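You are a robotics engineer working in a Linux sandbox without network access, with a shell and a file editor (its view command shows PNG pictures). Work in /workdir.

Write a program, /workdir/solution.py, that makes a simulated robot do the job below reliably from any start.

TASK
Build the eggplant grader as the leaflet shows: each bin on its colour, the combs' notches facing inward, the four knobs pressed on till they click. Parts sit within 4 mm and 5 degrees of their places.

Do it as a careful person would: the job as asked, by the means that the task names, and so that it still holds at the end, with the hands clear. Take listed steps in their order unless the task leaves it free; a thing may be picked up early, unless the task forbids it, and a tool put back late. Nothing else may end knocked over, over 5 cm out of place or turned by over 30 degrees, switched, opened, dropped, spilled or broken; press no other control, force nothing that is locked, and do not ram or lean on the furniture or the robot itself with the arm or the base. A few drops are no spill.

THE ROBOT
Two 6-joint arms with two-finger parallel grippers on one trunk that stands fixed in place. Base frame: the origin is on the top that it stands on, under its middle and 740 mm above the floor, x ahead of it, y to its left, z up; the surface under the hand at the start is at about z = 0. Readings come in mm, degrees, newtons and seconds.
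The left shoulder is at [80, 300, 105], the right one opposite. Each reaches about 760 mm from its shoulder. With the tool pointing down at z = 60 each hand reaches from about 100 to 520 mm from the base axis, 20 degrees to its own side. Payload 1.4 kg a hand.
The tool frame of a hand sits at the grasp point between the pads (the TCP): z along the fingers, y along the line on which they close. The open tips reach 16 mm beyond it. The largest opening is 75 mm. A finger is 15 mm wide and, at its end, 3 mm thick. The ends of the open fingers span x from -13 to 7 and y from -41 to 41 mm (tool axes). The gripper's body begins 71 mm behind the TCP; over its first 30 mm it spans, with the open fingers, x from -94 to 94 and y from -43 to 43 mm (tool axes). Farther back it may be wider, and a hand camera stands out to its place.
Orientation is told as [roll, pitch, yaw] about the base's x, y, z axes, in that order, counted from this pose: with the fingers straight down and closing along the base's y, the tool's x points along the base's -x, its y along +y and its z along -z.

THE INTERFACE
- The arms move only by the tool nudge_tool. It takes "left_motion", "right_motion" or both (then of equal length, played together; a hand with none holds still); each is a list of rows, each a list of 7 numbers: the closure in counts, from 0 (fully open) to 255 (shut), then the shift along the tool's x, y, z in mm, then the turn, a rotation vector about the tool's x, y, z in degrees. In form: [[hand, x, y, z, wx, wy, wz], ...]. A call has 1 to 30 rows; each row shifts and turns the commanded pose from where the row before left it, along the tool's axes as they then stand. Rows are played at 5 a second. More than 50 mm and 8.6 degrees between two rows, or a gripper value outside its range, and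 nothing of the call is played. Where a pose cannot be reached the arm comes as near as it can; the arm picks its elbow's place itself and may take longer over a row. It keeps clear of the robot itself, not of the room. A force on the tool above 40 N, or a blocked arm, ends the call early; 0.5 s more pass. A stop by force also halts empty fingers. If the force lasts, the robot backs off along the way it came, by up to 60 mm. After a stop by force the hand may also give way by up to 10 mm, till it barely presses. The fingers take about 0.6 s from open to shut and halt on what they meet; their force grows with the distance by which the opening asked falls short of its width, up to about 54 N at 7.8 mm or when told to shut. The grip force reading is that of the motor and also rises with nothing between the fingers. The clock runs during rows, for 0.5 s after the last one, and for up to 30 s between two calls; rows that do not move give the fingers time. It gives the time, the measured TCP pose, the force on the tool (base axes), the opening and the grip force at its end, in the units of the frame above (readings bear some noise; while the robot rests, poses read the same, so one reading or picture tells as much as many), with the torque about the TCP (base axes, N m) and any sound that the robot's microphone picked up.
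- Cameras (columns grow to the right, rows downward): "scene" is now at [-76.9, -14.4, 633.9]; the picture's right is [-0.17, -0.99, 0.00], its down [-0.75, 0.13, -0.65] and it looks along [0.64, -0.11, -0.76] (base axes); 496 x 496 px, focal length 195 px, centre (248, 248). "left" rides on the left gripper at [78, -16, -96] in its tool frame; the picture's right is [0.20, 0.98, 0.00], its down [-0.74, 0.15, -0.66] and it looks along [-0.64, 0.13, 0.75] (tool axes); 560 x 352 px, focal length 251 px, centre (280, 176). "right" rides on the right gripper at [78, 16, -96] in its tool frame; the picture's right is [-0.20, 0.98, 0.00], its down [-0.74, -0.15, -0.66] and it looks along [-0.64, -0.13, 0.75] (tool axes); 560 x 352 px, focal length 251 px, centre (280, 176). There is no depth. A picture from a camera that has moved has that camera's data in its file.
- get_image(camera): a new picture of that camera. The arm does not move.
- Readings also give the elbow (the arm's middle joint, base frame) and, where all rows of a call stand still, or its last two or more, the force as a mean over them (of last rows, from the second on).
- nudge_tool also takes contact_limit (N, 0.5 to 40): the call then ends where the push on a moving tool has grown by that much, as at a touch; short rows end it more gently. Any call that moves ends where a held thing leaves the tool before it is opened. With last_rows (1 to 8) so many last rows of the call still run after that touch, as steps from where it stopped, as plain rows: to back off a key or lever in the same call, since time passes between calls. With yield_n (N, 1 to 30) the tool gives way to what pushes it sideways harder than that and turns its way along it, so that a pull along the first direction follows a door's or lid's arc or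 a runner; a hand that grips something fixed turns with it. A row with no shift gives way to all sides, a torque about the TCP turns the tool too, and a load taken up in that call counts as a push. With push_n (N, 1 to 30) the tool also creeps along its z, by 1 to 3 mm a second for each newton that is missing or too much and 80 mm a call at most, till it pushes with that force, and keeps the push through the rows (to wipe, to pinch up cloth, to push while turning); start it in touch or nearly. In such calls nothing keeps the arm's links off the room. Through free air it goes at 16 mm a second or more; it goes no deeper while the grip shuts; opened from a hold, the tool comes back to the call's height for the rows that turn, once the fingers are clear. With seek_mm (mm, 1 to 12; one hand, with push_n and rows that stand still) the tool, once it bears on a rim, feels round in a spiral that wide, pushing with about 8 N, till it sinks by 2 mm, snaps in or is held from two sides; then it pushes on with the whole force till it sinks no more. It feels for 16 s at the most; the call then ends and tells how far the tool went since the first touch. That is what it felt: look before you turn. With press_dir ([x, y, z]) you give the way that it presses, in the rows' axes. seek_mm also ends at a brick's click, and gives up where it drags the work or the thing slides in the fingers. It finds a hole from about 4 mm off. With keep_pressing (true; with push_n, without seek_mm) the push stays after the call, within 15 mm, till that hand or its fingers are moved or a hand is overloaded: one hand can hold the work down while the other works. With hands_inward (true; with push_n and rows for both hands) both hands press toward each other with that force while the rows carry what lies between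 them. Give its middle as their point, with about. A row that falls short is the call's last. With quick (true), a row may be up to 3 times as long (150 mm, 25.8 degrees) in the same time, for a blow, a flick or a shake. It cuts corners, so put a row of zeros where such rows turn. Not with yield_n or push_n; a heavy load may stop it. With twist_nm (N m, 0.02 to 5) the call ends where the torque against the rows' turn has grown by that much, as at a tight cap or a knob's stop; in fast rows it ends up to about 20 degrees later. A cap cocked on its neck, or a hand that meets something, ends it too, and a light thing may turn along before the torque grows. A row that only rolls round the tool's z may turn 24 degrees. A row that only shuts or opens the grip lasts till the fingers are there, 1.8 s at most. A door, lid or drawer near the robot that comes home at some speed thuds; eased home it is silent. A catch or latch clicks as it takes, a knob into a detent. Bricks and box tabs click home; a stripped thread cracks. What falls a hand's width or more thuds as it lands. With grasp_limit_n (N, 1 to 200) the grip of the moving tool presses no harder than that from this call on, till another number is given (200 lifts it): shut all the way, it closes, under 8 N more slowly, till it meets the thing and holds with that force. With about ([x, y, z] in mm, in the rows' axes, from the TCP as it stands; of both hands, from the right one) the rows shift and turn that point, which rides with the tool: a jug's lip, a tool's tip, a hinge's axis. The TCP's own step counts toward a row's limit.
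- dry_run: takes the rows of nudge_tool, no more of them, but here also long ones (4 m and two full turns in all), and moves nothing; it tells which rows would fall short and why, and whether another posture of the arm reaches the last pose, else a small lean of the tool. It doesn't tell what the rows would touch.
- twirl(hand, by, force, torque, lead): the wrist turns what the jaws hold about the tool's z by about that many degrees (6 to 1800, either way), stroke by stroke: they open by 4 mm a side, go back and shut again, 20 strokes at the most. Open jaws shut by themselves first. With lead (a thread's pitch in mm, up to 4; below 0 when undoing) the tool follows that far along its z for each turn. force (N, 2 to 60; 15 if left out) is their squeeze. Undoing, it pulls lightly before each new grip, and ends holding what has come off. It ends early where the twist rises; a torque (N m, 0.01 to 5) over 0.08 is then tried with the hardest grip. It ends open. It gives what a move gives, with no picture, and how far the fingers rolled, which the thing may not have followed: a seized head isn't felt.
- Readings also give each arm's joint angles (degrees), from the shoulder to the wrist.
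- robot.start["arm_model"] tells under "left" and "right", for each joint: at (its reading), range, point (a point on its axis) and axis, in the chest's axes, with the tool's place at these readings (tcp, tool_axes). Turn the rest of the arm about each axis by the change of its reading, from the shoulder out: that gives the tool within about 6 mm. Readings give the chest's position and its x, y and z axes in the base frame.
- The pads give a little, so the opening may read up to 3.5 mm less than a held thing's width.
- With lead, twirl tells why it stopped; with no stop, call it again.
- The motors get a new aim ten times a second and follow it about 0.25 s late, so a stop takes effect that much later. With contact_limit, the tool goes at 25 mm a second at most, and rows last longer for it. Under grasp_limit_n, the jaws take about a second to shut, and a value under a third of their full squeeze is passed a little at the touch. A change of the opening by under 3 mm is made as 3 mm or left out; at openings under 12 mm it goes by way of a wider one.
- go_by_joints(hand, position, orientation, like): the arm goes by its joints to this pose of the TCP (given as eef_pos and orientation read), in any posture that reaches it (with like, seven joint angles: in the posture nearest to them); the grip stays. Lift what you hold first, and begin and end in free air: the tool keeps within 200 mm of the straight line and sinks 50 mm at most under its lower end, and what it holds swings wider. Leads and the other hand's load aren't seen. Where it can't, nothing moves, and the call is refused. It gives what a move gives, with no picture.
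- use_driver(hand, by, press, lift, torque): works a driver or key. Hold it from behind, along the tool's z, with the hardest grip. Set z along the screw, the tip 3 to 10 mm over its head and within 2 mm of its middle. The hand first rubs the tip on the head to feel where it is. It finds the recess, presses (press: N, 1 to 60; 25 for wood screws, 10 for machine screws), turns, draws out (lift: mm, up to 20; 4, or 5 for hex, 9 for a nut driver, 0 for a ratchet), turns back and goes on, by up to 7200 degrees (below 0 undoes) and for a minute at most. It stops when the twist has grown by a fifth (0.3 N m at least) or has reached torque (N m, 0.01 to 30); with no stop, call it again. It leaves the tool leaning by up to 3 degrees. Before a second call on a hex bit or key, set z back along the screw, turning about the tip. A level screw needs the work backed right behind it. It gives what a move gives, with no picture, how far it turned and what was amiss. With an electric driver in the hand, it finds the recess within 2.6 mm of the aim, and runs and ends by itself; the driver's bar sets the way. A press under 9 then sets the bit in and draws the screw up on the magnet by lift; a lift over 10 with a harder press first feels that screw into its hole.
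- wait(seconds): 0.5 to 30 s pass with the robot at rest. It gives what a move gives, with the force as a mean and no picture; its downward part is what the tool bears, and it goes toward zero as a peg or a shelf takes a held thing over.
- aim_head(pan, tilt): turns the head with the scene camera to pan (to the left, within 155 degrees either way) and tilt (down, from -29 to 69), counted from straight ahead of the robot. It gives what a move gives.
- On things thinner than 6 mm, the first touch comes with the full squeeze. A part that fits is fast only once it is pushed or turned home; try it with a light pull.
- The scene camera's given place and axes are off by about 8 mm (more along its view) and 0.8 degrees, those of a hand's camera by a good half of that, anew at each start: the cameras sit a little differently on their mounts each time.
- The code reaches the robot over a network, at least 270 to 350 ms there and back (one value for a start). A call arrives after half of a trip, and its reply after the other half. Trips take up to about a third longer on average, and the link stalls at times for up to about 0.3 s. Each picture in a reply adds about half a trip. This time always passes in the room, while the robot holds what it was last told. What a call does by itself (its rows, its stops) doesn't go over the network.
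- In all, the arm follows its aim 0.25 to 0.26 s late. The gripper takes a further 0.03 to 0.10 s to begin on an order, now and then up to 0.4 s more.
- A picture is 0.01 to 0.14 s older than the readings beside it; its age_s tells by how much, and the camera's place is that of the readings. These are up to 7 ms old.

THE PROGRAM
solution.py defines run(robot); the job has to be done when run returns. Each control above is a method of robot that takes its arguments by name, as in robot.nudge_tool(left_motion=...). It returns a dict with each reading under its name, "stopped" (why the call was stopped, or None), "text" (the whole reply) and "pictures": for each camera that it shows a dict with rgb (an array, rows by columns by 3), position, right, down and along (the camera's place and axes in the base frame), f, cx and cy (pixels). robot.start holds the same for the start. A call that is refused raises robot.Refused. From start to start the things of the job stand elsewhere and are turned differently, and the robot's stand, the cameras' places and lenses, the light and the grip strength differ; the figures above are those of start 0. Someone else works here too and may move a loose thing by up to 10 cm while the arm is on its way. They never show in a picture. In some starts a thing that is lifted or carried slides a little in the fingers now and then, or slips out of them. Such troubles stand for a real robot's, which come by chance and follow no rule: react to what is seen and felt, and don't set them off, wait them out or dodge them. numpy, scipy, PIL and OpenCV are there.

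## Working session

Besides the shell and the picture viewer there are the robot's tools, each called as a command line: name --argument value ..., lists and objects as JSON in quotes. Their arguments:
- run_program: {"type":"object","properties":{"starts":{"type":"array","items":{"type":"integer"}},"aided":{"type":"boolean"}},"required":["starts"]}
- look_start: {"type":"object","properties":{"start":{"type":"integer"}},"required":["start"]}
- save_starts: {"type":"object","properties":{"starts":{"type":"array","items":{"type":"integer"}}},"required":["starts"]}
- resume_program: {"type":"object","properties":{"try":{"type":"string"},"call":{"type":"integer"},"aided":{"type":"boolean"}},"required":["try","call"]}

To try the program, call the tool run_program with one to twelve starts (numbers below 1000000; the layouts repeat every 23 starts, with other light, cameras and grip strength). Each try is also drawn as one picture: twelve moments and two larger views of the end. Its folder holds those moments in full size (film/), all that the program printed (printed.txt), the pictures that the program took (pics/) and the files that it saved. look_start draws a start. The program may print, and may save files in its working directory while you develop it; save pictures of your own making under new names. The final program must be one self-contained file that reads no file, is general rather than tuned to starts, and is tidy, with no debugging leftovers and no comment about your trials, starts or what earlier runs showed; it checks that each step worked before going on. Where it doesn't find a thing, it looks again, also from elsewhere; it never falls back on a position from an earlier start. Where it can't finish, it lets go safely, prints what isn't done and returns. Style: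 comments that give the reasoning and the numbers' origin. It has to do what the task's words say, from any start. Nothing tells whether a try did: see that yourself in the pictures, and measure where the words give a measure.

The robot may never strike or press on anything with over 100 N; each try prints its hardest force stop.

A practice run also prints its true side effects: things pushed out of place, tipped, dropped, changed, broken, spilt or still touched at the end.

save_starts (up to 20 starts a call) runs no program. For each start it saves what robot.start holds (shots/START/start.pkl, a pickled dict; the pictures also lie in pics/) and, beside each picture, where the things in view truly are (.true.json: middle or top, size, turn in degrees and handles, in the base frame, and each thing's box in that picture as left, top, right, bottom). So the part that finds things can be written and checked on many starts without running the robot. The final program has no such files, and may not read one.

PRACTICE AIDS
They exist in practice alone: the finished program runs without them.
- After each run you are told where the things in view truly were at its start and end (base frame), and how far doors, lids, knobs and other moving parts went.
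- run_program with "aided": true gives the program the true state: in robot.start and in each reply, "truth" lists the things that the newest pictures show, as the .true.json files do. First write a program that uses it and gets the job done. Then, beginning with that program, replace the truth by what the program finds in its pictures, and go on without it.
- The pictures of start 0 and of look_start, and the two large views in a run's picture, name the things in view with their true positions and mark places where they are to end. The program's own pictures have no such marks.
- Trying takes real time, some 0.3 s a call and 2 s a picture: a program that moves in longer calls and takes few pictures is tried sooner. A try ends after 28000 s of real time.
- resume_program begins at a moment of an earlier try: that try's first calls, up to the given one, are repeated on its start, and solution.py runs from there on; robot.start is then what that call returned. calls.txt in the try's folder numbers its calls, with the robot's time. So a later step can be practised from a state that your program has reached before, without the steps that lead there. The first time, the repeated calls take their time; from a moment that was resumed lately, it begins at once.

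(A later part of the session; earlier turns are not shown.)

run_program --starts '[196,197,198,199,200,201,202,203,204,205,206,254]' --aided false

```text
start 196: the program ran to its end; ended at 1719 s after 768 calls; force stops 0; side effects: none; picture: runs/060_start196/film.png
truly, at the start (base frame, mm): grader base middle [306.0, -101.0, 16.0], turned -82.0 degrees; size bin middle [192.0, -431.0, 20.0], turned -107.0 degrees; size bin middle [256.0, -332.0, 20.0], turned -91.0 degrees; size bin middle [220.0, -579.0, 20.0], turned 124.0 degrees; size bin middle [608.0, -486.0, 20.0], turned -86.0 degrees; tall comb middle [330.0, 170.0, 72.0], turned -90.0 degrees; keeper bar middle [341.0, 222.0, 7.0], turned -93.0 degrees; short comb middle [330.0, 116.0, 60.0], turned -90.0 degrees; keeper bar middle [382.0, 354.0, 7.0], turned 111.0 degrees; grading rod middle [545.0, 251.0, 18.0], turned 172.0 degrees; grading rod middle [575.0, 247.0, 18.0], turned 172.0 degrees; grading rod middle [606.0, 243.0, 18.0], turned 172.0 degrees; grading rod middle [637.0, 238.0, 18.0], turned 172.0 degrees; push knob middle [510.0, -352.0, 9.0], turned -145.0 degrees; push knob middle [474.0, -60.0, 9.0], turned -157.0 degrees; push knob middle [497.0, -511.0, 9.0], turned 75.0 degrees
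truly, at the end (base frame, mm): grader base middle [306.0, -101.0, 16.0], turned -82.0 degrees; size bin middle [293.0, -11.0, 32.0], turned -82.0 degrees; size bin middle [303.0, -71.0, 32.0], turned -82.0 degrees; size bin middle [309.0, -131.0, 32.0], turned -82.0 degrees; size bin middle [318.0, -193.0, 32.0], turned 98.0 degrees; tall comb middle [287.0, 37.0, 76.0], turned -82.0 degrees; keeper bar middle [325.0, -239.0, 99.0], turned -82.0 degrees; short comb middle [326.0, -239.0, 64.0], turned -82.0 degrees; keeper bar middle [287.0, 37.0, 124.0], turned 98.0 degrees; grading rod middle [245.0, -112.0, 97.0], turned 12.0 degrees; grading rod middle [367.0, -91.0, 98.0], turned 162.0 degrees; grading rod middle [286.0, -106.0, 97.0], turned 12.0 degrees; grading rod middle [327.0, -98.0, 97.0], turned -180.0 degrees; push knob middle [194.0, 24.0, 141.0], turned -48.0 degrees; push knob middle [380.0, 50.0, 141.0], turned -60.0 degrees; push knob middle [233.0, -252.0, 116.0], turned 127.0 degrees
the blue bin is not in its place
the grader is built

start 197: the program ran to its end; ended at 1409 s after 687 calls; force stops 0; side effects: none; picture: runs/060_start197/film.png
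truly, at the start (base frame, mm): grader base middle [353.0, -108.0, 16.0], turned -84.0 degrees; size bin middle [248.0, -426.0, 20.0], turned -95.0 degrees; size bin middle [303.0, -338.0, 20.0], turned -94.0 degrees; size bin middle [220.0, -579.0, 20.0], turned -149.0 degrees; size bin middle [418.0, -425.0, 20.0], turned -87.0 degrees; tall comb middle [332.0, 170.0, 72.0], turned -81.0 degrees; keeper bar middle [228.0, 260.0, 7.0], turned -84.0 degrees; short comb middle [340.0, 117.0, 60.0], turned -81.0 degrees; keeper bar middle [285.0, 382.0, 7.0], turned 54.0 degrees; grading rod middle [523.0, 262.0, 18.0], turned 176.0 degrees; grading rod middle [554.0, 260.0, 18.0], turned 176.0 degrees; grading rod middle [585.0, 258.0, 18.0], turned 176.0 degrees; grading rod middle [616.0, 256.0, 18.0], turned 176.0 degrees; push knob middle [544.0, -423.0, 9.0], turned -110.0 degrees; push knob middle [386.0, -492.0, 9.0], turned 19.0 degrees; push knob middle [474.0, -530.0, 9.0], turned -129.0 degrees
truly, at the end (base frame, mm): grader base middle [353.0, -108.0, 16.0], turned -84.0 degrees; size bin middle [345.0, -18.0, 32.0], turned -85.0 degrees; size bin middle [351.0, -79.0, 32.0], turned -85.0 degrees; size bin middle [358.0, -137.0, 32.0], turned -84.0 degrees; size bin middle [363.0, -199.0, 32.0], turned -84.0 degrees; tall comb middle [340.0, 30.0, 76.0], turned -84.0 degrees; keeper bar middle [367.0, -246.0, 99.0], turned 96.0 degrees; short comb middle [367.0, -246.0, 64.0], turned -85.0 degrees; keeper bar middle [339.0, 29.0, 124.0], turned 96.0 degrees; grading rod middle [414.0, -104.0, 97.0], turned 42.0 degrees; grading rod middle [292.0, -115.0, 97.0], turned 5.0 degrees; grading rod middle [375.0, -107.0, 97.0], turned 38.0 degrees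; grading rod middle [333.0, -110.0, 97.0], turned 9.0 degrees; push knob middle [433.0, 39.0, 141.0], turned -58.0 degrees; push knob middle [461.0, -237.0, 116.0], turned 24.0 degrees; push knob middle [246.0, 20.0, 141.0], turned -48.0 degrees
the grader is built

start 198: the program ran to its end; ended at 1477 s after 717 calls; force stops 0; side effects: none; picture: runs/060_start198/film.png
truly, at the start (base frame, mm): grader base middle [355.0, -102.0, 16.0], turned -90.0 degrees; size bin middle [224.0, -416.0, 20.0], turned -86.0 degrees; size bin middle [290.0, -325.0, 20.0], turned -83.0 degrees; size bin middle [186.0, -545.0, 20.0], turned 49.0 degrees; size bin middle [471.0, -458.0, 20.0], turned -86.0 degrees; tall comb middle [336.0, 156.0, 72.0], turned -90.0 degrees; keeper bar middle [241.0, 224.0, 7.0], turned -85.0 degrees; short comb middle [336.0, 102.0, 60.0], turned -90.0 degrees; keeper bar middle [338.0, 334.0, 7.0], turned 89.0 degrees; grading rod middle [506.0, 224.0, 18.0], turned -177.0 degrees; grading rod middle [537.0, 225.0, 18.0], turned -177.0 degrees; grading rod middle [568.0, 227.0, 18.0], turned -177.0 degrees; grading rod middle [598.0, 228.0, 18.0], turned -177.0 degrees; push knob middle [359.0, -427.0, 9.0], turned -29.0 degrees; push knob middle [419.0, -320.0, 9.0], turned 25.0 degrees; push knob middle [458.0, -382.0, 9.0], turned -70.0 degrees
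truly, at the end (base frame, mm): grader base middle [355.0, -102.0, 16.0], turned -90.0 degrees; size bin middle [356.0, -11.0, 32.0], turned -90.0 degrees; size bin middle [356.0, -71.0, 32.0], turned -90.0 degrees; size bin middle [356.0, -131.0, 32.0], turned 90.0 degrees; size bin middle [355.0, -193.0, 32.0], turned -90.0 degrees; tall comb middle [355.0, 37.0, 76.0], turned -90.0 degrees; keeper bar middle [355.0, -242.0, 99.0], turned 90.0 degrees; short comb middle [355.0, -241.0, 64.0], turned -90.0 degrees; keeper bar middle [356.0, 37.0, 124.0], turned 90.0 degrees; grading rod middle [376.0, -102.0, 98.0], turned 32.0 degrees; grading rod middle [334.0, -104.0, 97.0], turned 44.0 degrees; grading rod middle [293.0, -104.0, 97.0], turned 25.0 degrees; grading rod middle [417.0, -103.0, 97.0], turned 154.0 degrees; push knob middle [449.0, -242.0, 116.0], turned -104.0 degrees; push knob middle [261.0, -242.0, 116.0], turned 25.0 degrees; push knob middle [261.0, 37.0, 141.0], turned -114.0 degrees
the grader is built

start 199: the program ran to its end; ended at 1884 s after 826 calls; force stops 0; side effects: none; picture: runs/060_start199/film.png
truly, at the start (base frame, mm): grader base middle [392.0, -107.0, 16.0], turned -86.0 degrees; size bin middle [114.0, -478.0, 20.0], turned -38.0 degrees; size bin middle [278.0, -357.0, 20.0], turned -101.0 degrees; size bin middle [283.0, -512.0, 20.0], turned 27.0 degrees; size bin middle [496.0, -523.0, 20.0], turned -157.0 degrees; tall comb middle [222.0, 191.0, 72.0], turned -71.0 degrees; keeper bar middle [242.0, 283.0, 7.0], turned -84.0 degrees; short comb middle [239.0, 140.0, 60.0], turned -71.0 degrees; keeper bar middle [245.0, 409.0, 7.0], turned 112.0 degrees; grading rod middle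 [523.0, 265.0, 18.0], turned 157.0 degrees; grading rod middle [551.0, 253.0, 18.0], turned 157.0 degrees; grading rod middle [580.0, 241.0, 18.0], turned 157.0 degrees; grading rod middle [608.0, 229.0, 18.0], turned 157.0 degrees; push knob middle [453.0, -348.0, 9.0], turned -156.0 degrees; push knob middle [393.0, -413.0, 9.0], turned -135.0 degrees; push knob middle [626.0, -398.0, 9.0], turned -64.0 degrees
truly, at the end (base frame, mm): grader base middle [392.0, -107.0, 16.0], turned -86.0 degrees; size bin middle [386.0, -17.0, 32.0], turned 94.0 degrees; size bin middle [390.0, -77.0, 32.0], turned -86.0 degrees; size bin middle [393.0, -137.0, 32.0], turned 94.0 degrees; size bin middle [398.0, -196.0, 32.0], turned -86.0 degrees; tall comb middle [384.0, 31.0, 76.0], turned -87.0 degrees; keeper bar middle [401.0, -246.0, 99.0], turned 94.0 degrees; short comb middle [401.0, -246.0, 64.0], turned -86.0 degrees; keeper bar middle [383.0, 32.0, 124.0], turned 93.0 degrees; grading rod middle [331.0, -113.0, 97.0], turned 3.0 degrees; grading rod middle [371.0, -110.0, 97.0], turned 7.0 degrees; grading rod middle [413.0, -106.0, 98.0], turned 11.0 degrees; grading rod middle [454.0, -103.0, 97.0], turned 15.0 degrees; push knob middle [290.0, 26.0, 141.0], turned 175.0 degrees; push knob middle [307.0, -252.0, 116.0], turned -131.0 degrees; push knob middle [495.0, -240.0, 116.0], turned 127.0 degrees
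no way to take the knob to its place; trying anew
the white comb slipped out; trying anew
the grader is built

start 200: the program ran to its end; ended at 1690 s after 759 calls; force stops 0; side effects: none; picture: runs/060_start200/film.png
truly, at the start (base frame, mm): grader base middle [355.0, -102.0, 16.0], turned -90.0 degrees; size bin middle [300.0, -426.0, 20.0], turned -90.0 degrees; size bin middle [262.0, -332.0, 20.0], turned -89.0 degrees; size bin middle [289.0, -558.0, 20.0], turned 149.0 degrees; size bin middle [529.0, -517.0, 20.0], turned -180.0 degrees; tall comb middle [340.0, 162.0, 72.0], turned -86.0 degrees; keeper bar middle [359.0, 224.0, 7.0], turned -93.0 degrees; short comb middle [344.0, 108.0, 60.0], turned -86.0 degrees; keeper bar middle [264.0, 353.0, 7.0], turned -36.0 degrees; grading rod middle [501.0, 226.0, 18.0], turned -179.0 degrees; grading rod middle [532.0, 226.0, 18.0], turned -179.0 degrees; grading rod middle [563.0, 226.0, 18.0], turned -179.0 degrees; grading rod middle [594.0, 227.0, 18.0], turned -179.0 degrees; push knob middle [397.0, -306.0, 9.0], turned -73.0 degrees; push knob middle [562.0, -405.0, 9.0], turned 8.0 degrees; push knob middle [492.0, -292.0, 9.0], turned -38.0 degrees
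truly, at the end (base frame, mm): grader base middle [355.0, -102.0, 16.0], turned -90.0 degrees; size bin middle [356.0, -12.0, 32.0], turned -90.0 degrees; size bin middle [354.0, -73.0, 32.0], turned -90.0 degrees; size bin middle [355.0, -132.0, 32.0], turned -90.0 degrees; size bin middle [355.0, -194.0, 32.0], turned -90.0 degrees; tall comb middle [355.0, 37.0, 76.0], turned -90.0 degrees; keeper bar middle [355.0, 36.0, 124.0], turned -90.0 degrees; short comb middle [355.0, -241.0, 64.0], turned -90.0 degrees; keeper bar middle [355.0, -242.0, 99.0], turned -90.0 degrees; grading rod middle [375.0, -101.0, 97.0], turned 151.0 degrees; grading rod middle [294.0, -104.0, 97.0], turned 145.0 degrees; grading rod middle [334.0, -102.0, 98.0], turned 29.0 degrees; grading rod middle [416.0, -103.0, 97.0], turned -177.0 degrees; push knob middle [261.0, 37.0, 141.0], turned -133.0 degrees; push knob middle [449.0, 37.0, 141.0], turned -7.0 degrees; push knob middle [261.0, -241.0, 116.0], turned 38.0 degrees
the rod is not in its place
the grader is built

start 201: the program ran to its end; ended at 1416 s after 664 calls; force stops 0; side effects: none; picture: runs/060_start201/film.png
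truly, at the start (base frame, mm): grader base middle [354.0, -98.0, 16.0], turned -89.0 degrees; size bin middle [246.0, -459.0, 20.0], turned 93.0 degrees; size bin middle [276.0, -366.0, 20.0], turned -87.0 degrees; size bin middle [308.0, -585.0, 20.0], turned 118.0 degrees; size bin middle [536.0, -448.0, 20.0], turned -92.0 degrees; tall comb middle [265.0, 160.0, 72.0], turned -91.0 degrees; keeper bar middle [316.0, 373.0, 7.0], turned -93.0 degrees; short comb middle [264.0, 106.0, 60.0], turned -91.0 degrees; keeper bar middle [259.0, 319.0, 7.0], turned -86.0 degrees; grading rod middle [543.0, 215.0, 18.0], turned -154.0 degrees; grading rod middle [571.0, 228.0, 18.0], turned -154.0 degrees; grading rod middle [599.0, 242.0, 18.0], turned -154.0 degrees; grading rod middle [627.0, 255.0, 18.0], turned -154.0 degrees; push knob middle [428.0, -414.0, 9.0], turned -121.0 degrees; push knob middle [439.0, -339.0, 9.0], turned -135.0 degrees; push knob middle [481.0, -565.0, 9.0], turned -68.0 degrees
truly, at the end (base frame, mm): grader base middle [354.0, -98.0, 16.0], turned -89.0 degrees; size bin middle [353.0, -7.0, 32.0], turned 90.0 degrees; size bin middle [355.0, -68.0, 32.0], turned -90.0 degrees; size bin middle [355.0, -128.0, 32.0], turned -89.0 degrees; size bin middle [357.0, -188.0, 32.0], turned -89.0 degrees; tall comb middle [353.0, 41.0, 76.0], turned -89.0 degrees; keeper bar middle [353.0, 40.0, 124.0], turned -90.0 degrees; short comb middle [356.0, -237.0, 64.0], turned -89.0 degrees; keeper bar middle [355.0, -238.0, 99.0], turned 91.0 degrees; grading rod middle [333.0, -100.0, 97.0], turned 30.0 degrees; grading rod middle [374.0, -100.0, 97.0], turned 152.0 degrees; grading rod middle [416.0, -98.0, 97.0], turned 36.0 degrees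; grading rod middle [293.0, -101.0, 97.0], turned 165.0 degrees; push knob middle [447.0, 41.0, 141.0], turned -150.0 degrees; push knob middle [450.0, -237.0, 116.0], turned -119.0 degrees; push knob middle [262.0, -238.0, 116.0], turned -8.0 degrees
the grader is built

start 202: the program ran to its end; ended at 1651 s after 743 calls; force stops 0; side effects: none; picture: runs/060_start202/film.png
truly, at the start (base frame, mm): grader base middle [355.0, -102.0, 16.0], turned -90.0 degrees; size bin middle [270.0, -414.0, 20.0], turned -91.0 degrees; size bin middle [319.0, -311.0, 20.0], turned -90.0 degrees; size bin middle [266.0, -557.0, 20.0], turned 36.0 degrees; size bin middle [473.0, -525.0, 20.0], turned 150.0 degrees; tall comb middle [336.0, 166.0, 72.0], turned -94.0 degrees; keeper bar middle [106.0, 153.0, 7.0], turned -88.0 degrees; short comb middle [332.0, 112.0, 60.0], turned -94.0 degrees; keeper bar middle [256.0, 292.0, 7.0], turned -117.0 degrees; grading rod middle [527.0, 266.0, 18.0], turned 167.0 degrees; grading rod middle [557.0, 259.0, 18.0], turned 167.0 degrees; grading rod middle [587.0, 252.0, 18.0], turned 167.0 degrees; grading rod middle [617.0, 245.0, 18.0], turned 167.0 degrees; push knob middle [504.0, -231.0, 9.0], turned -112.0 degrees; push knob middle [132.0, -198.0, 9.0], turned 158.0 degrees; push knob middle [424.0, -377.0, 9.0], turned 35.0 degrees
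truly, at the end (base frame, mm): grader base middle [355.0, -102.0, 16.0], turned -90.0 degrees; size bin middle [354.0, -10.0, 32.0], turned -90.0 degrees; size bin middle [357.0, -72.0, 32.0], turned -90.0 degrees; size bin middle [356.0, -132.0, 32.0], turned 90.0 degrees; size bin middle [356.0, -194.0, 32.0], turned -90.0 degrees; tall comb middle [355.0, 37.0, 76.0], turned -90.0 degrees; keeper bar middle [355.0, -242.0, 99.0], turned -90.0 degrees; short comb middle [355.0, -241.0, 64.0], turned -90.0 degrees; keeper bar middle [355.0, 36.0, 124.0], turned -90.0 degrees; grading rod middle [417.0, -104.0, 97.0], turned 11.0 degrees; grading rod middle [334.0, -103.0, 97.0], turned 3.0 degrees; grading rod middle [294.0, -103.0, 97.0], turned -4.0 degrees; grading rod middle [375.0, -103.0, 97.0], turned 7.0 degrees; push knob middle [261.0, 36.0, 141.0], turned -112.0 degrees; push knob middle [449.0, 36.0, 141.0], turned -66.0 degrees; push knob middle [261.0, -241.0, 116.0], turned 6.0 degrees
the grader is built

start 203: the program ran to its end; ended at 1469 s after 703 calls; force stops 0; side effects: none; picture: runs/060_start203/film.png
truly, at the start (base frame, mm): grader base middle [339.0, -81.0, 16.0], turned -90.0 degrees; size bin middle [244.0, -442.0, 20.0], turned -100.0 degrees; size bin middle [372.0, -342.0, 20.0], turned -101.0 degrees; size bin middle [411.0, -582.0, 20.0], turned -131.0 degrees; size bin middle [553.0, -451.0, 20.0], turned 96.0 degrees; tall comb middle [306.0, 183.0, 72.0], turned -92.0 degrees; keeper bar middle [336.0, 241.0, 7.0], turned -85.0 degrees; short comb middle [304.0, 129.0, 60.0], turned -92.0 degrees; keeper bar middle [344.0, 373.0, 7.0], turned 50.0 degrees; grading rod middle [484.0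, 271.0, 18.0], turned -175.0 degrees; grading rod middle [514.0, 274.0, 18.0], turned -175.0 degrees; grading rod middle [545.0, 276.0, 18.0], turned -175.0 degrees; grading rod middle [576.0, 279.0, 18.0], turned -175.0 degrees; push knob middle [497.0, -189.0, 9.0], turned -148.0 degrees; push knob middle [382.0, -429.0, 9.0], turned 69.0 degrees; push knob middle [499.0, -85.0, 9.0], turned -51.0 degrees
truly, at the end (base frame, mm): grader base middle [339.0, -81.0, 16.0], turned -90.0 degrees; size bin middle [338.0, 10.0, 32.0], turned -90.0 degrees; size bin middle [339.0, -50.0, 32.0], turned -89.0 degrees; size bin middle [341.0, -111.0, 32.0], turned -89.0 degrees; size bin middle [342.0, -173.0, 32.0], turned -90.0 degrees; tall comb middle [338.0, 58.0, 76.0], turned -89.0 degrees; keeper bar middle [341.0, -220.0, 99.0], turned 90.0 degrees; short comb middle [341.0, -220.0, 64.0], turned -90.0 degrees; keeper bar middle [339.0, 58.0, 124.0], turned 91.0 degrees; grading rod middle [319.0, -82.0, 97.0], turned 30.0 degrees; grading rod middle [361.0, -82.0, 97.0], turned 172.0 degrees; grading rod middle [400.0, -80.0, 97.0], turned 36.0 degrees; grading rod middle [278.0, -82.0, 97.0], turned 146.0 degrees; push knob middle [244.0, 57.0, 141.0], turned -42.0 degrees; push knob middle [435.0, -220.0, 116.0], turned 83.0 degrees; push knob middle [247.0, -221.0, 116.0], turned -142.0 degrees
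not built in: green comb

start 204: the program ran to its end; ended at 1494 s after 699 calls; force stops 0; side effects: none; picture: runs/060_start204/film.png
truly, at the start (base frame, mm): grader base middle [355.0, -102.0, 16.0], turned -90.0 degrees; size bin middle [286.0, -410.0, 20.0], turned -97.0 degrees; size bin middle [362.0, -321.0, 20.0], turned -88.0 degrees; size bin middle [182.0, -565.0, 20.0], turned 68.0 degrees; size bin middle [560.0, -459.0, 20.0], turned 70.0 degrees; tall comb middle [299.0, 182.0, 72.0], turned -84.0 degrees; keeper bar middle [342.0, 247.0, 7.0], turned -87.0 degrees; short comb middle [305.0, 129.0, 60.0], turned -84.0 degrees; keeper bar middle [303.0, 372.0, 7.0], turned 35.0 degrees; grading rod middle [534.0, 276.0, 18.0], turned 157.0 degrees; grading rod middle [562.0, 264.0, 18.0], turned 157.0 degrees; grading rod middle [591.0, 252.0, 18.0], turned 157.0 degrees; grading rod middle [619.0, 239.0, 18.0], turned 157.0 degrees; push knob middle [509.0, -252.0, 9.0], turned 110.0 degrees; push knob middle [446.0, -520.0, 9.0], turned -61.0 degrees; push knob middle [142.0, -204.0, 9.0], turned -145.0 degrees
truly, at the end (base frame, mm): grader base middle [355.0, -102.0, 16.0], turned -90.0 degrees; size bin middle [355.0, -12.0, 32.0], turned -90.0 degrees; size bin middle [356.0, -71.0, 32.0], turned -90.0 degrees; size bin middle [356.0, -134.0, 32.0], turned -90.0 degrees; size bin middle [356.0, -192.0, 32.0], turned 90.0 degrees; tall comb middle [355.0, 37.0, 76.0], turned -90.0 degrees; keeper bar middle [356.0, -242.0, 99.0], turned 90.0 degrees; short comb middle [356.0, -241.0, 64.0], turned -90.0 degrees; keeper bar middle [354.0, 36.0, 124.0], turned 90.0 degrees; grading rod middle [376.0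, -103.0, 97.0], turned 32.0 degrees; grading rod middle [336.0, -103.0, 97.0], turned 3.0 degrees; grading rod middle [416.0, -103.0, 97.0], turned 11.0 degrees; grading rod middle [294.0, -104.0, 97.0], turned -1.0 degrees; push knob middle [262.0, -241.0, 116.0], turned 5.0 degrees; push knob middle [450.0, -241.0, 116.0], turned 15.0 degrees; push knob middle [449.0, 37.0, 141.0], turned -9.0 degrees
the hand does not get to the knob; trying anew
no free way for the left arm; trying anew
the grader is built

start 205: the program ran to its end; ended at 1621 s after 753 calls; force stops 0; side effects: none; picture: runs/060_start205/film.png
truly, at the start (base frame, mm): grader base middle [355.0, -102.0, 16.0], turned -90.0 degrees; size bin middle [269.0, -403.0, 20.0], turned -89.0 degrees; size bin middle [321.0, -318.0, 20.0], turned -91.0 degrees; size bin middle [385.0, -548.0, 20.0], turned 6.0 degrees; size bin middle [542.0, -491.0, 20.0], turned 71.0 degrees; tall comb middle [309.0, 208.0, 72.0], turned -91.0 degrees; keeper bar middle [229.0, 355.0, 7.0], turned -49.0 degrees; short comb middle [308.0, 154.0, 60.0], turned -91.0 degrees; keeper bar middle [387.0, 356.0, 7.0], turned 152.0 degrees; grading rod middle [536.0, 233.0, 18.0], turned -167.0 degrees; grading rod middle [567.0, 240.0, 18.0], turned -167.0 degrees; grading rod middle [597.0, 247.0, 18.0], turned -167.0 degrees; grading rod middle [627.0, 253.0, 18.0], turned -167.0 degrees; push knob middle [202.0, -79.0, 9.0], turned 47.0 degrees; push knob middle [517.0, -76.0, 9.0], turned -169.0 degrees; push knob middle [126.0, -127.0, 9.0], turned 97.0 degrees
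truly, at the end (base frame, mm): grader base middle [355.0, -102.0, 16.0], turned -90.0 degrees; size bin middle [356.0, -11.0, 32.0], turned -90.0 degrees; size bin middle [357.0, -72.0, 32.0], turned -90.0 degrees; size bin middle [355.0, -132.0, 32.0], turned 90.0 degrees; size bin middle [354.0, -194.0, 32.0], turned 89.0 degrees; tall comb middle [355.0, 37.0, 76.0], turned -90.0 degrees; keeper bar middle [354.0, -240.0, 99.0], turned 90.0 degrees; short comb middle [355.0, -241.0, 64.0], turned -90.0 degrees; keeper bar middle [354.0, 37.0, 124.0], turned 90.0 degrees; grading rod middle [416.0, -103.0, 97.0], turned 35.0 degrees; grading rod middle [293.0, -104.0, 97.0], turned 26.0 degrees; grading rod middle [374.0, -103.0, 97.0], turned 32.0 degrees; grading rod middle [335.0, -103.0, 97.0], turned 168.0 degrees; push knob middle [449.0, 37.0, 141.0], turned 138.0 degrees; push knob middle [449.0, -241.0, 116.0], turned 50.0 degrees; push knob middle [261.0, -241.0, 116.0], turned 102.0 degrees
the blue bin is not in its place
the grader is built

start 206: the program ran to its end; ended at 1727 s after 787 calls; force stops 0; side effects: none; picture: runs/060_start206/film.png
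truly, at the start (base frame, mm): grader base middle [328.0, -86.0, 16.0], turned -91.0 degrees; size bin middle [236.0, -415.0, 20.0], turned -78.0 degrees; size bin middle [256.0, -315.0, 20.0], turned -90.0 degrees; size bin middle [258.0, -566.0, 20.0], turned -25.0 degrees; size bin middle [561.0, -488.0, 20.0], turned 157.0 degrees; tall comb middle [322.0, 207.0, 72.0], turned -113.0 degrees; keeper bar middle [348.0, 390.0, 7.0], turned 100.0 degrees; short comb middle [300.0, 157.0, 60.0], turned -113.0 degrees; keeper bar middle [287.0, 309.0, 7.0], turned -102.0 degrees; grading rod middle [521.0, 242.0, 18.0], turned -164.0 degrees; grading rod middle [550.0, 251.0, 18.0], turned -164.0 degrees; grading rod middle [580.0, 259.0, 18.0], turned -164.0 degrees; grading rod middle [610.0, 268.0, 18.0], turned -164.0 degrees; push knob middle [471.0, -296.0, 9.0], turned 131.0 degrees; push knob middle [382.0, -395.0, 9.0], turned 6.0 degrees; push knob middle [377.0, -446.0, 9.0], turned 122.0 degrees
truly, at the end (base frame, mm): grader base middle [328.0, -86.0, 16.0], turned -91.0 degrees; size bin middle [331.0, 6.0, 32.0], turned -91.0 degrees; size bin middle [330.0, -55.0, 32.0], turned -91.0 degrees; size bin middle [328.0, -115.0, 32.0], turned 89.0 degrees; size bin middle [325.0, -179.0, 32.0], turned -92.0 degrees; tall comb middle [332.0, 54.0, 76.0], turned -91.0 degrees; keeper bar middle [332.0, 53.0, 124.0], turned 89.0 degrees; short comb middle [325.0, -225.0, 64.0], turned -91.0 degrees; keeper bar middle [325.0, -224.0, 99.0], turned 89.0 degrees; grading rod middle [267.0, -86.0, 97.0], turned 143.0 degrees; grading rod middle [309.0, -86.0, 97.0], turned 167.0 degrees; grading rod middle [349.0, -87.0, 97.0], turned 31.0 degrees;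 grading rod middle [391.0, -89.0, 97.0], turned 154.0 degrees; push knob middle [238.0, 55.0, 141.0], turned 131.0 degrees; push knob middle [231.0, -222.0, 116.0], turned -54.0 degrees; push knob middle [426.0, 52.0, 141.0], turned 170.0 degrees
the white comb slipped out; trying anew
the grader is built

start 254: the program ran to its end; ended at 1536 s after 715 calls; force stops 0; side effects: none; picture: runs/060_start254/film.png
truly, at the start (base frame, mm): grader base middle [327.0, -106.0, 16.0], turned -96.0 degrees; size bin middle [245.0, -436.0, 20.0], turned -83.0 degrees; size bin middle [315.0, -338.0, 20.0], turned -88.0 degrees; size bin middle [156.0, -586.0, 20.0], turned -20.0 degrees; size bin middle [416.0, -444.0, 20.0], turned -90.0 degrees; tall comb middle [277.0, 163.0, 72.0], turned -90.0 degrees; keeper bar middle [248.0, 239.0, 7.0], turned -102.0 degrees; short comb middle [277.0, 109.0, 60.0], turned -90.0 degrees; keeper bar middle [272.0, 367.0, 7.0], turned -131.0 degrees; grading rod middle [552.0, 236.0, 18.0], turned -168.0 degrees; grading rod middle [582.0, 242.0, 18.0], turned -168.0 degrees; grading rod middle [613.0, 248.0, 18.0], turned -168.0 degrees; grading rod middle [643.0, 254.0, 18.0], turned -168.0 degrees; push knob middle [501.0, -262.0, 9.0], turned -34.0 degrees; push knob middle [625.0, -425.0, 9.0], turned 104.0 degrees; push knob middle [502.0, -119.0, 9.0], turned 154.0 degrees
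truly, at the end (base frame, mm): grader base middle [327.0, -106.0, 16.0], turned -96.0 degrees; size bin middle [336.0, -15.0, 32.0], turned -96.0 degrees; size bin middle [331.0, -76.0, 32.0], turned -96.0 degrees; size bin middle [321.0, -136.0, 32.0], turned 84.0 degrees; size bin middle [316.0, -196.0, 32.0], turned 84.0 degrees; tall comb middle [342.0, 32.0, 76.0], turned -96.0 degrees; keeper bar middle [313.0, -244.0, 99.0], turned 84.0 degrees; short comb middle [312.0, -245.0, 64.0], turned -96.0 degrees; keeper bar middle [342.0, 32.0, 124.0], turned -96.0 degrees; grading rod middle [265.0, -102.0, 97.0], turned 19.0 degrees; grading rod middle [307.0, -105.0, 97.0], turned 162.0 degrees; grading rod middle [389.0, -115.0, 97.0], turned 148.0 degrees; grading rod middle [348.0, -108.0, 97.0], turned 166.0 degrees; push knob middle [406.0, -254.0, 116.0], turned -83.0 degrees; push knob middle [436.0, 23.0, 141.0], turned 113.0 degrees; push knob middle [249.0, 42.0, 141.0], turned 57.0 degrees
the grader is built
```

```bash
cd /workdir && python3 dev/ends.py 060 && ls runs/060_start203 && cat runs/060_start203/printed.txt | tail -30 && tail -25 runs/060_start203/calls.txt && ls runs/060_start203/pics | tail -12; cat dev/ends.py
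```

```text
calls.txt
film
film.png
pics
printed.txt
solution.py
not built in: green comb
679 1421.5 s get_image
680 1423.9 s nudge_tool
681 1425.4 s nudge_tool
682 1426.8 s nudge_tool
683 1428.2 s nudge_tool
684 1429.7 s nudge_tool
685 1431.1 s nudge_tool
686 1431.4 s get_image
687 1433.8 s nudge_tool
688 1434.1 s get_image
689 1436.9 s nudge_tool
690 1437.2 s get_image
691 1439.8 s nudge_tool
692 1441.2 s nudge_tool
693 1442.6 s nudge_tool
694 1449.6 s nudge_tool
695 1451.2 s nudge_tool
696 1453.9 s nudge_tool
697 1455.7 s nudge_tool
698 1458.8 s nudge_tool
699 1460.4 s nudge_tool
700 1462.9 s nudge_tool
701 1463.2 s get_image
702 1465.5 s nudge_tool
703 1469.3 s nudge_tool
732_right.json
732_right.png
738_right.json
738_right.png
745_right.json
745_right.png
747_right.json
747_right.png
749_right.json
749_right.png
760_left.json
760_left.png
# python3 dev/ends.py RUN -> v/a.png : the last film frame of each start, enlarged around the grader
import sys,glob,os
from PIL import Image,ImageDraw
D=sorted(glob.glob('/workdir/runs/%03d_start*'%int(sys.argv[1])))
W,H=480,400
out=Image.new('RGB',(W*4,H*((len(D)+3)//4)))
for k,d in enumerate(D):
    im=Image.open(sorted(glob.glob(d+'/film/*.png'))[-1]).convert('RGB');s=1
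    im=im.crop([int(v*s) for v in (232,100,436,270)]).resize((W,H),Image.LANCZOS)
    ImageDraw.Draw(im).text((4,4),os.path.basename(d),fill='yellow');out.paste(im,(k%4*W,k//4*H))
out.save('/workdir/v/a.png')
```

View /workdir/v/a.png

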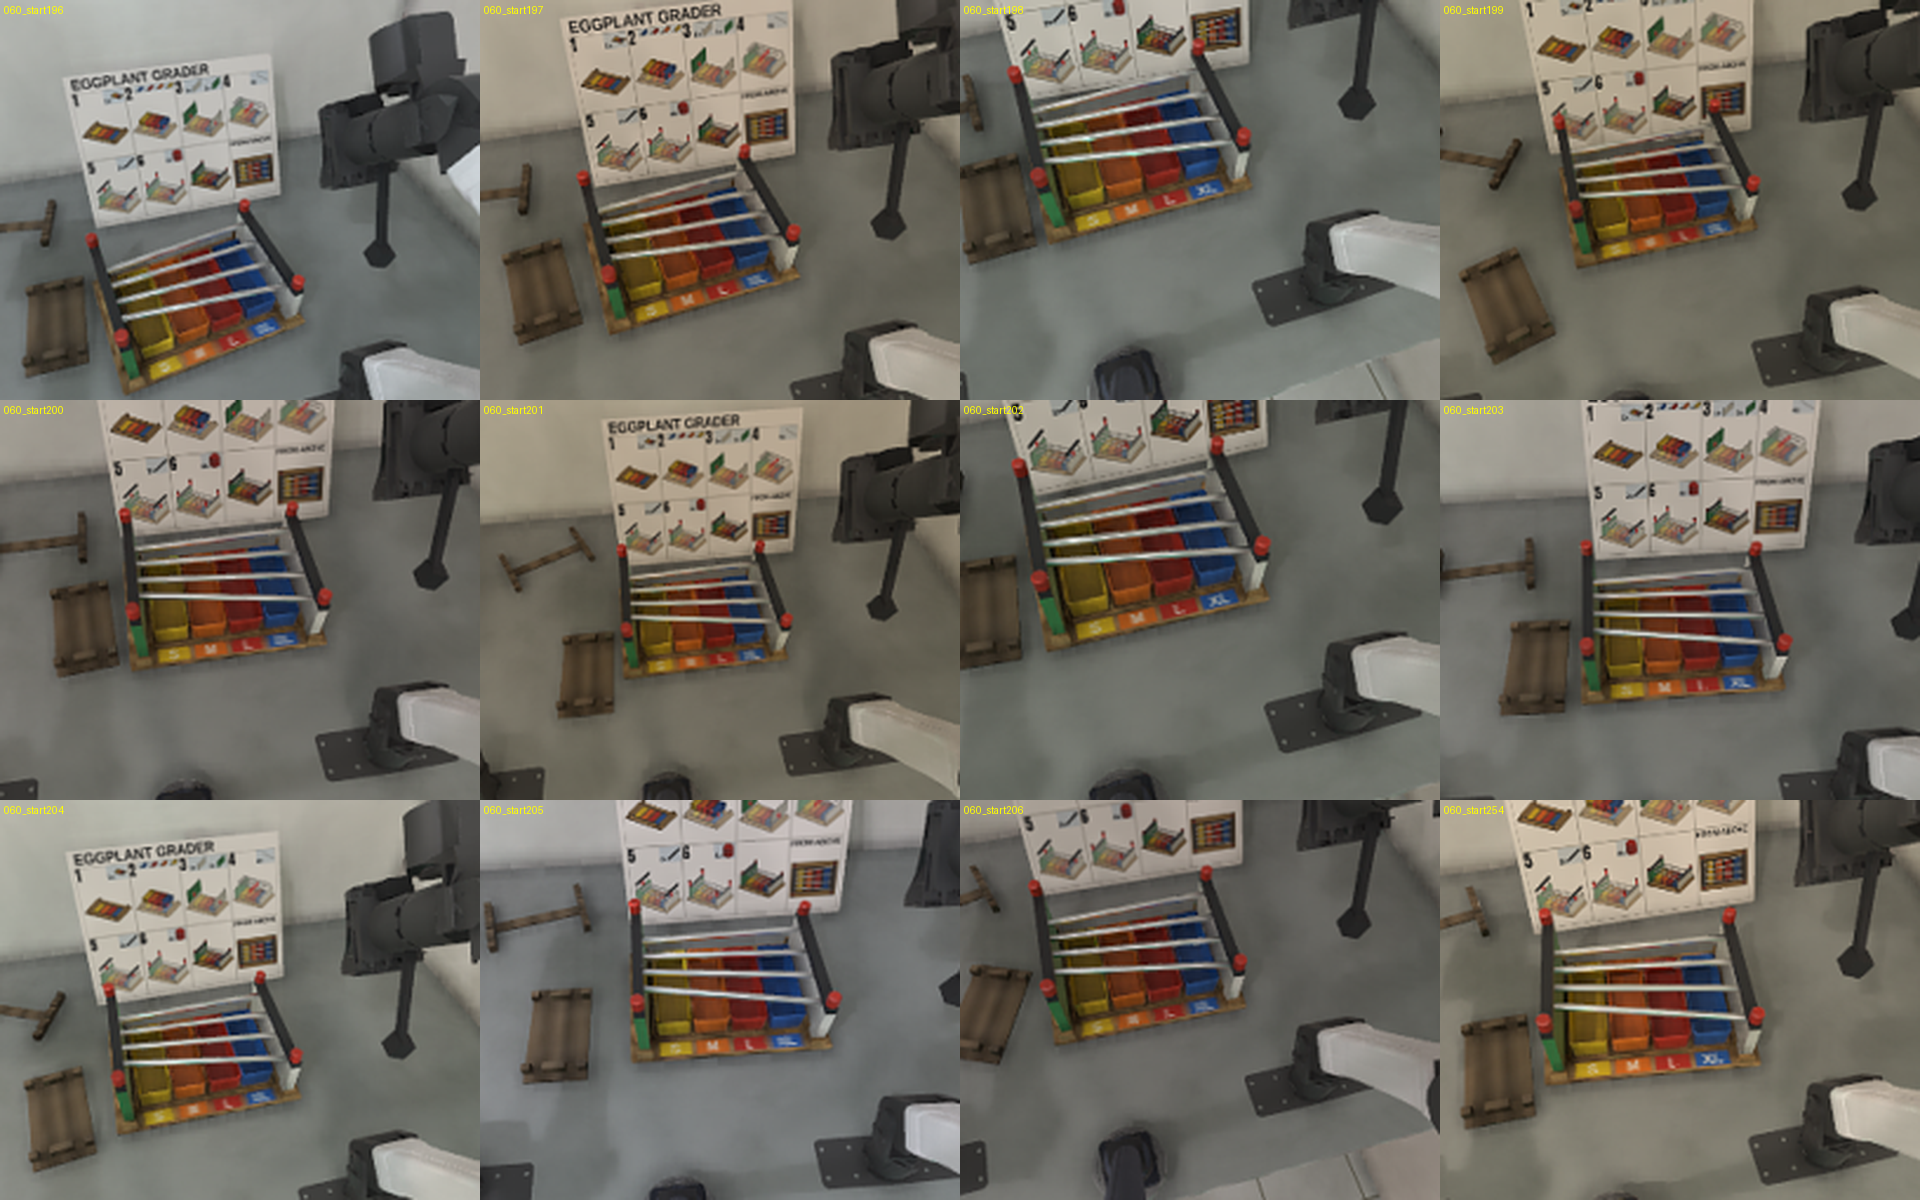

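```bash
cd /workdir && sed -n 2880,3108p solution.py
```

```text
        for count in range(14):
            off = (seat.miss(part.pose()) - miss)[end]
            if max(np.hypot(*off[:2] / seat.window), abs(off[2]) / 3) > 0.4 + 0.03 * count:
                arm.go(self._tool_for(part, seat, miss), step=4)
                looked = False
            elif looked or not seat.parent:
                return
            else:
                self.world.look(eye)
                looked = True

    def _touched(self, part, seat):
        part.loosen(PIVOT)
        for taker in seat.takers():
            taker.loosen(taker.give)

    def _seat(self, part, arm, seat):
        """Lower the part all the way, in the middle of its play.  False if the hand stays too high for that.

        An end on a rim would keep the part's middle up by half the depth, however it turns in the fingers.
        """
        arm.go(self._tool_for(part, seat, np.zeros((1, 3))), step=3, free=False)
        if np.abs(seat.miss(part.pose())).max() > 1.5:
            arm.go(self._tool_for(part, seat, 2.5 * UP[None]), step=3)
        arm.lift = 0.0
        arm.go(self._tool_for(part, seat, np.zeros((1, 3))), step=3, free=False)
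        if seat.miss(part.pose())[:, 2].mean() < max(0.38 * seat.depth, 3.8) or not seat.parent:
            return True
        arm.lift = part.grips.weight
        return False

    def _press(self, part, arm, seat):
        """Press ever harder till it clicks.  Friction takes a sixth, so the last step stays under the stop at 40 N."""
        clicks, home = self.world.clicks, self._tool_for(part, seat, np.zeros((1, 3)))
        for force in (16, 22, 28, 34, 39, 43):
            arm.lift = -force
            if not arm.go(home, free=False) or self.world.clicks > clicks:
                break
        arm.lift = 0.0
        arm.go(home, free=False)
        if self.world.clicks == clicks:
            raise Mishap(f"the {part.name} does not click")

    def _let_go(self, part, arm, seat):
        arm.held = None
        arm.open_to(part.grips.loose)
        self._touched(part, seat)
        part.attach(seat.parent)
        part.loosen(spread(1.0, 1.5, 2.0, 0.5))          # it settles as the fingers open
        part.rests_at(seat.relative(), seat.window[0])
        if seat.falls:
            part.forget()
        arm.go(backed(arm.pose(), 30), step=6)


# ---------------------------------------------------------------------------
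# The job
# ---------------------------------------------------------------------------

PATIENCE = 2700.0            # s for one step of the leaflet: six times what it takes if nothing goes wrong


class Job:
    def __init__(self, robot):
        self.world = world = World(robot)
        self.planner = Planner(world)
        self.scout = Scout(world, self.planner)
        self.fitter = Fitter(world, self.planner, self.scout)

        # Big things come first: what is found is masked in the search for the rest.
        self.leaflet = world.add(Thing, "leaflet", leaflet_shape(), grain=6, period=360)
        self.base = world.add(Thing, "base", base_shape(), grain=6, period=360)
        self.base.give = spread(0.6, 0, 0, 0.2)
        grips = bin_grips(bin_shape("red"))
        self.bins = [world.add(Part, f"{colour} bin", bin_shape(colour), grips, colour, grain=5) for colour in CELLS]
        holder = world.add(Thing, "comb holder", holder_shape(), period=360)
        self.combs = []
        for colour, T in (("green", flat(-27, 0, 0, HOLDER_FLOOR)), ("white", flat(27, 0, 180, HOLDER_FLOOR))):
            shape = comb_shape(colour)
            self.combs.append(world.add(Part, f"{colour} comb", shape, comb_grips(shape, colour), colour))
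            self.combs[-1].put(holder, T, [0.8, 2, 0.2, 0.2, 0.3, 0.4])
            self.combs[-1].give = np.array([0.4, 0.4, 0.05, 0.05, 1.2, 0.2])       # it rocks in its slot
        rack = world.add(Thing, "rod rest", rack_shape(), grain=3, period=360)
        grips = rod_grips(rod_shape())
        self.rods = [world.add(Part, "rod", rod_shape(), grips, grain=3) for _ in RACK_SLOTS]
        for rod, x in zip(self.rods, RACK_SLOTS):
            rod.put(rack, pose((x, 0, RACK_HEIGHT)), [0.4, 1, 0.2, 0.1, 0.1, 0.2])
        grips = keeper_grips(keeper_shape())       # shadows look like a keeper bar, so it needs more proof
        self.keepers = [world.add(Part, "keeper bar", keeper_shape(), grips, topples=[90], grain=3.5, proof=0.76)
                        for _ in range(2)]
        grips = knob_grips(knob_shape())
        self.knobs = [world.add(Part, "knob", knob_shape(), grips, topples=[90, 180], grain=2.5, period=1)
                      for _ in range(4)]
        self.seats = set()                         # those of the steps begun so far

    def prepare(self):
        world, scout = self.world, self.scout
        for arm in world.arms:             # straight up and back from the table
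            arm.run_through([REST])
        scout.overview(0.65)
        for thing in (self.leaflet, self.base):
            if not thing.found():
                raise Mishap(f"the {thing.name} is not to be seen")
            thing.confirmed = True
        for arm in world.arms:
            scout.tune(arm, self.base)
        world.look(world.head)
        scout.survey()

    @contextmanager
    def imagined_built(self):
        """For as long as this lasts, believe that all but the knobs is in its place."""
        saved, seated = self.world.save(), []
        for seat in self.bin_seats() + self.comb_seats() + self.rod_seats() + self.keeper_seats():
            seated.append(next(part for part in seat.parts if part not in seated))
            seated[-1].put(seat.parent, seat.relative(), np.zeros(6))
        try:
            yield
        finally:
            self.world.restore(saved)

    def bring_forward(self, knob):
        """Put a knob aside while that is easy, if the grader would wall it in later."""
        planner, seats = self.planner, self.knob_seats()

        def handy(T, enough):
            return enough(move and move.cost < 4 for move in (planner.direct(knob, T, seat) for seat in seats))

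        spots = sorted(planner.free_spots(knob, 150), key=partial(planner.ease, knob, knob.pose()))
        with self.imagined_built():
            spot = not handy(knob.pose(), any) and next((spot for spot in spots if handy(spot.pose(), all)), None)
        if spot:
            with suppress(Mishap):         # there is another chance when its turn comes
                self.fill([spot])

    def build(self):
        """The leaflet's steps.  The bins are looked over again before the rods shut them in."""
        for knob in self.knobs:
            self.bring_forward(knob)
        bins = self.bin_seats()
        for seats in (bins, bins + self.comb_seats(), self.rod_seats(), self.keeper_seats(), self.knob_seats()):
            self.seats.update(seats)
            for _ in range(3):
                self.fill(seats)
                self.fitter.inspect(seats)
                if all(seat.part for seat in seats):
                    break
            else:
                self.fill(seats)

    def fill(self, seats):
        """Fill the empty seats, and deal with whatever goes wrong on the way."""
        deadline = self.world.time + PATIENCE
        for _ in range(12 + 3 * len(seats)):
            if all(seat.part for seat in seats) or self.world.time > deadline:
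                break
            try:
                self.fitter.free_hands()
                for thing in self.world.things:
                    if thing.anchor is None:
                        self.scout.find_again(thing)
                self.fitter.install(*self.next_step(seats))
            except Mishap as mishap:
                print(f"{mishap}; trying anew")
        if not all(seat.part for seat in seats):
            raise Mishap("too many tries have failed")

    def next_step(self, seats):
        """The first empty seat and its part; but of parts that are all alike, a fallen one or else the easiest."""
        empty = [seat for seat in seats if not seat.part]
        empty = [seat for seat in empty if seat.parts == empty[0].parts]
        parts = [part for part in empty[0].parts if part not in [seat.part for seat in seats]]
        ease = np.array([[self.planner.ease(part, part.pose(), seat) for seat in empty] for part in parts]).clip(0, 20)
        rows, columns = linear_sum_assignment(ease)
        delay = np.array([12 * len(part.failures) - 40 * (part.fallen and None not in part.failures) for part in parts])
        k = (ease[rows, columns] + delay[rows]).argmin()
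        return parts[rows[k]], empty[columns[k]]

    def leave(self):
        """End with the hands empty and drawn in, whatever has gone before.  One arm may be in the other's way at first."""
        for _ in range(3):
            with suppress(Mishap):
                self.fitter.free_hands()
        for arm in self.world.arms * 2:
            try:
                if arm.held:
                    self.fitter.lower_and_let_go(arm)
                self.scout.rest(arm)
            except Mishap as mishap:
                print(mishap)

    def left_over(self):
        seated = [seat.part for seat in self.seats if seat.part and seat.part.found() and seat.holds(seat.part.pose())]
        return [part.name for part in self.world.things if isinstance(part, Part) and part not in seated]

    def bin_seats(self):
        """From the far end on: each is held by the wall that faces the cells still empty."""
        base = self.base
        store = np.mean([part.pose()[:3, 3] for part in self.bins], 0)
        ends = [((0, y, 0), base) for y in (-BIN_FOOT[1], BIN_FOOT[1])]
        return [Seat([part], base, flat(CELLS[part.colour], 0, 0, BOARD), RIB_HEIGHT, ends, (2.5, 2.5), lift=BIN_HEIGHT + 15)
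                for part in self.bins[::1 if apply(inv(base.pose()), store)[0] > 0 else -1]]

    def comb_seats(self):
        ends = [((0, y, 0), self.base) for y in (-90, 90)]
        return [Seat([part], self.base, flat(side * SLOT, 0, 90 + 90 * side, BOARD), RAIL_TOP - BOARD, ends, (1.0, 3.0), 2.5)
                for part, side in zip(self.combs, (-1, 1))]

    def rod_seats(self):
        return [RodSeat(self.rods, self.base, self.combs, number) for number in range(4)]

    def keeper_seats(self):
        return [Seat(self.keepers, comb, pose(COMB_TOP[comb.colour] * UP), PIN_LENGTH, [((0, y, 0), comb) for y in (-PIN, PIN)])
                for comb in self.combs]

    def knob_seats(self):
        return [Seat(self.knobs, comb, pose((0, y, COMB_TOP[comb.colour] + KEEPER_HEIGHT)), PIN_LENGTH - KEEPER_HEIGHT,
                     [((0, 0, 0), comb)], clicks=True) for comb in self.combs for y in (-PIN, PIN)]


def run(robot):
    job = Job(robot)
    try:
        job.prepare()
        job.build()
    except Mishap as mishap:
        print(f"giving up: {mishap}")
    job.leave()
    print("not built in: " + ", ".join(job.left_over()) if job.left_over() else "the grader is built")
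```

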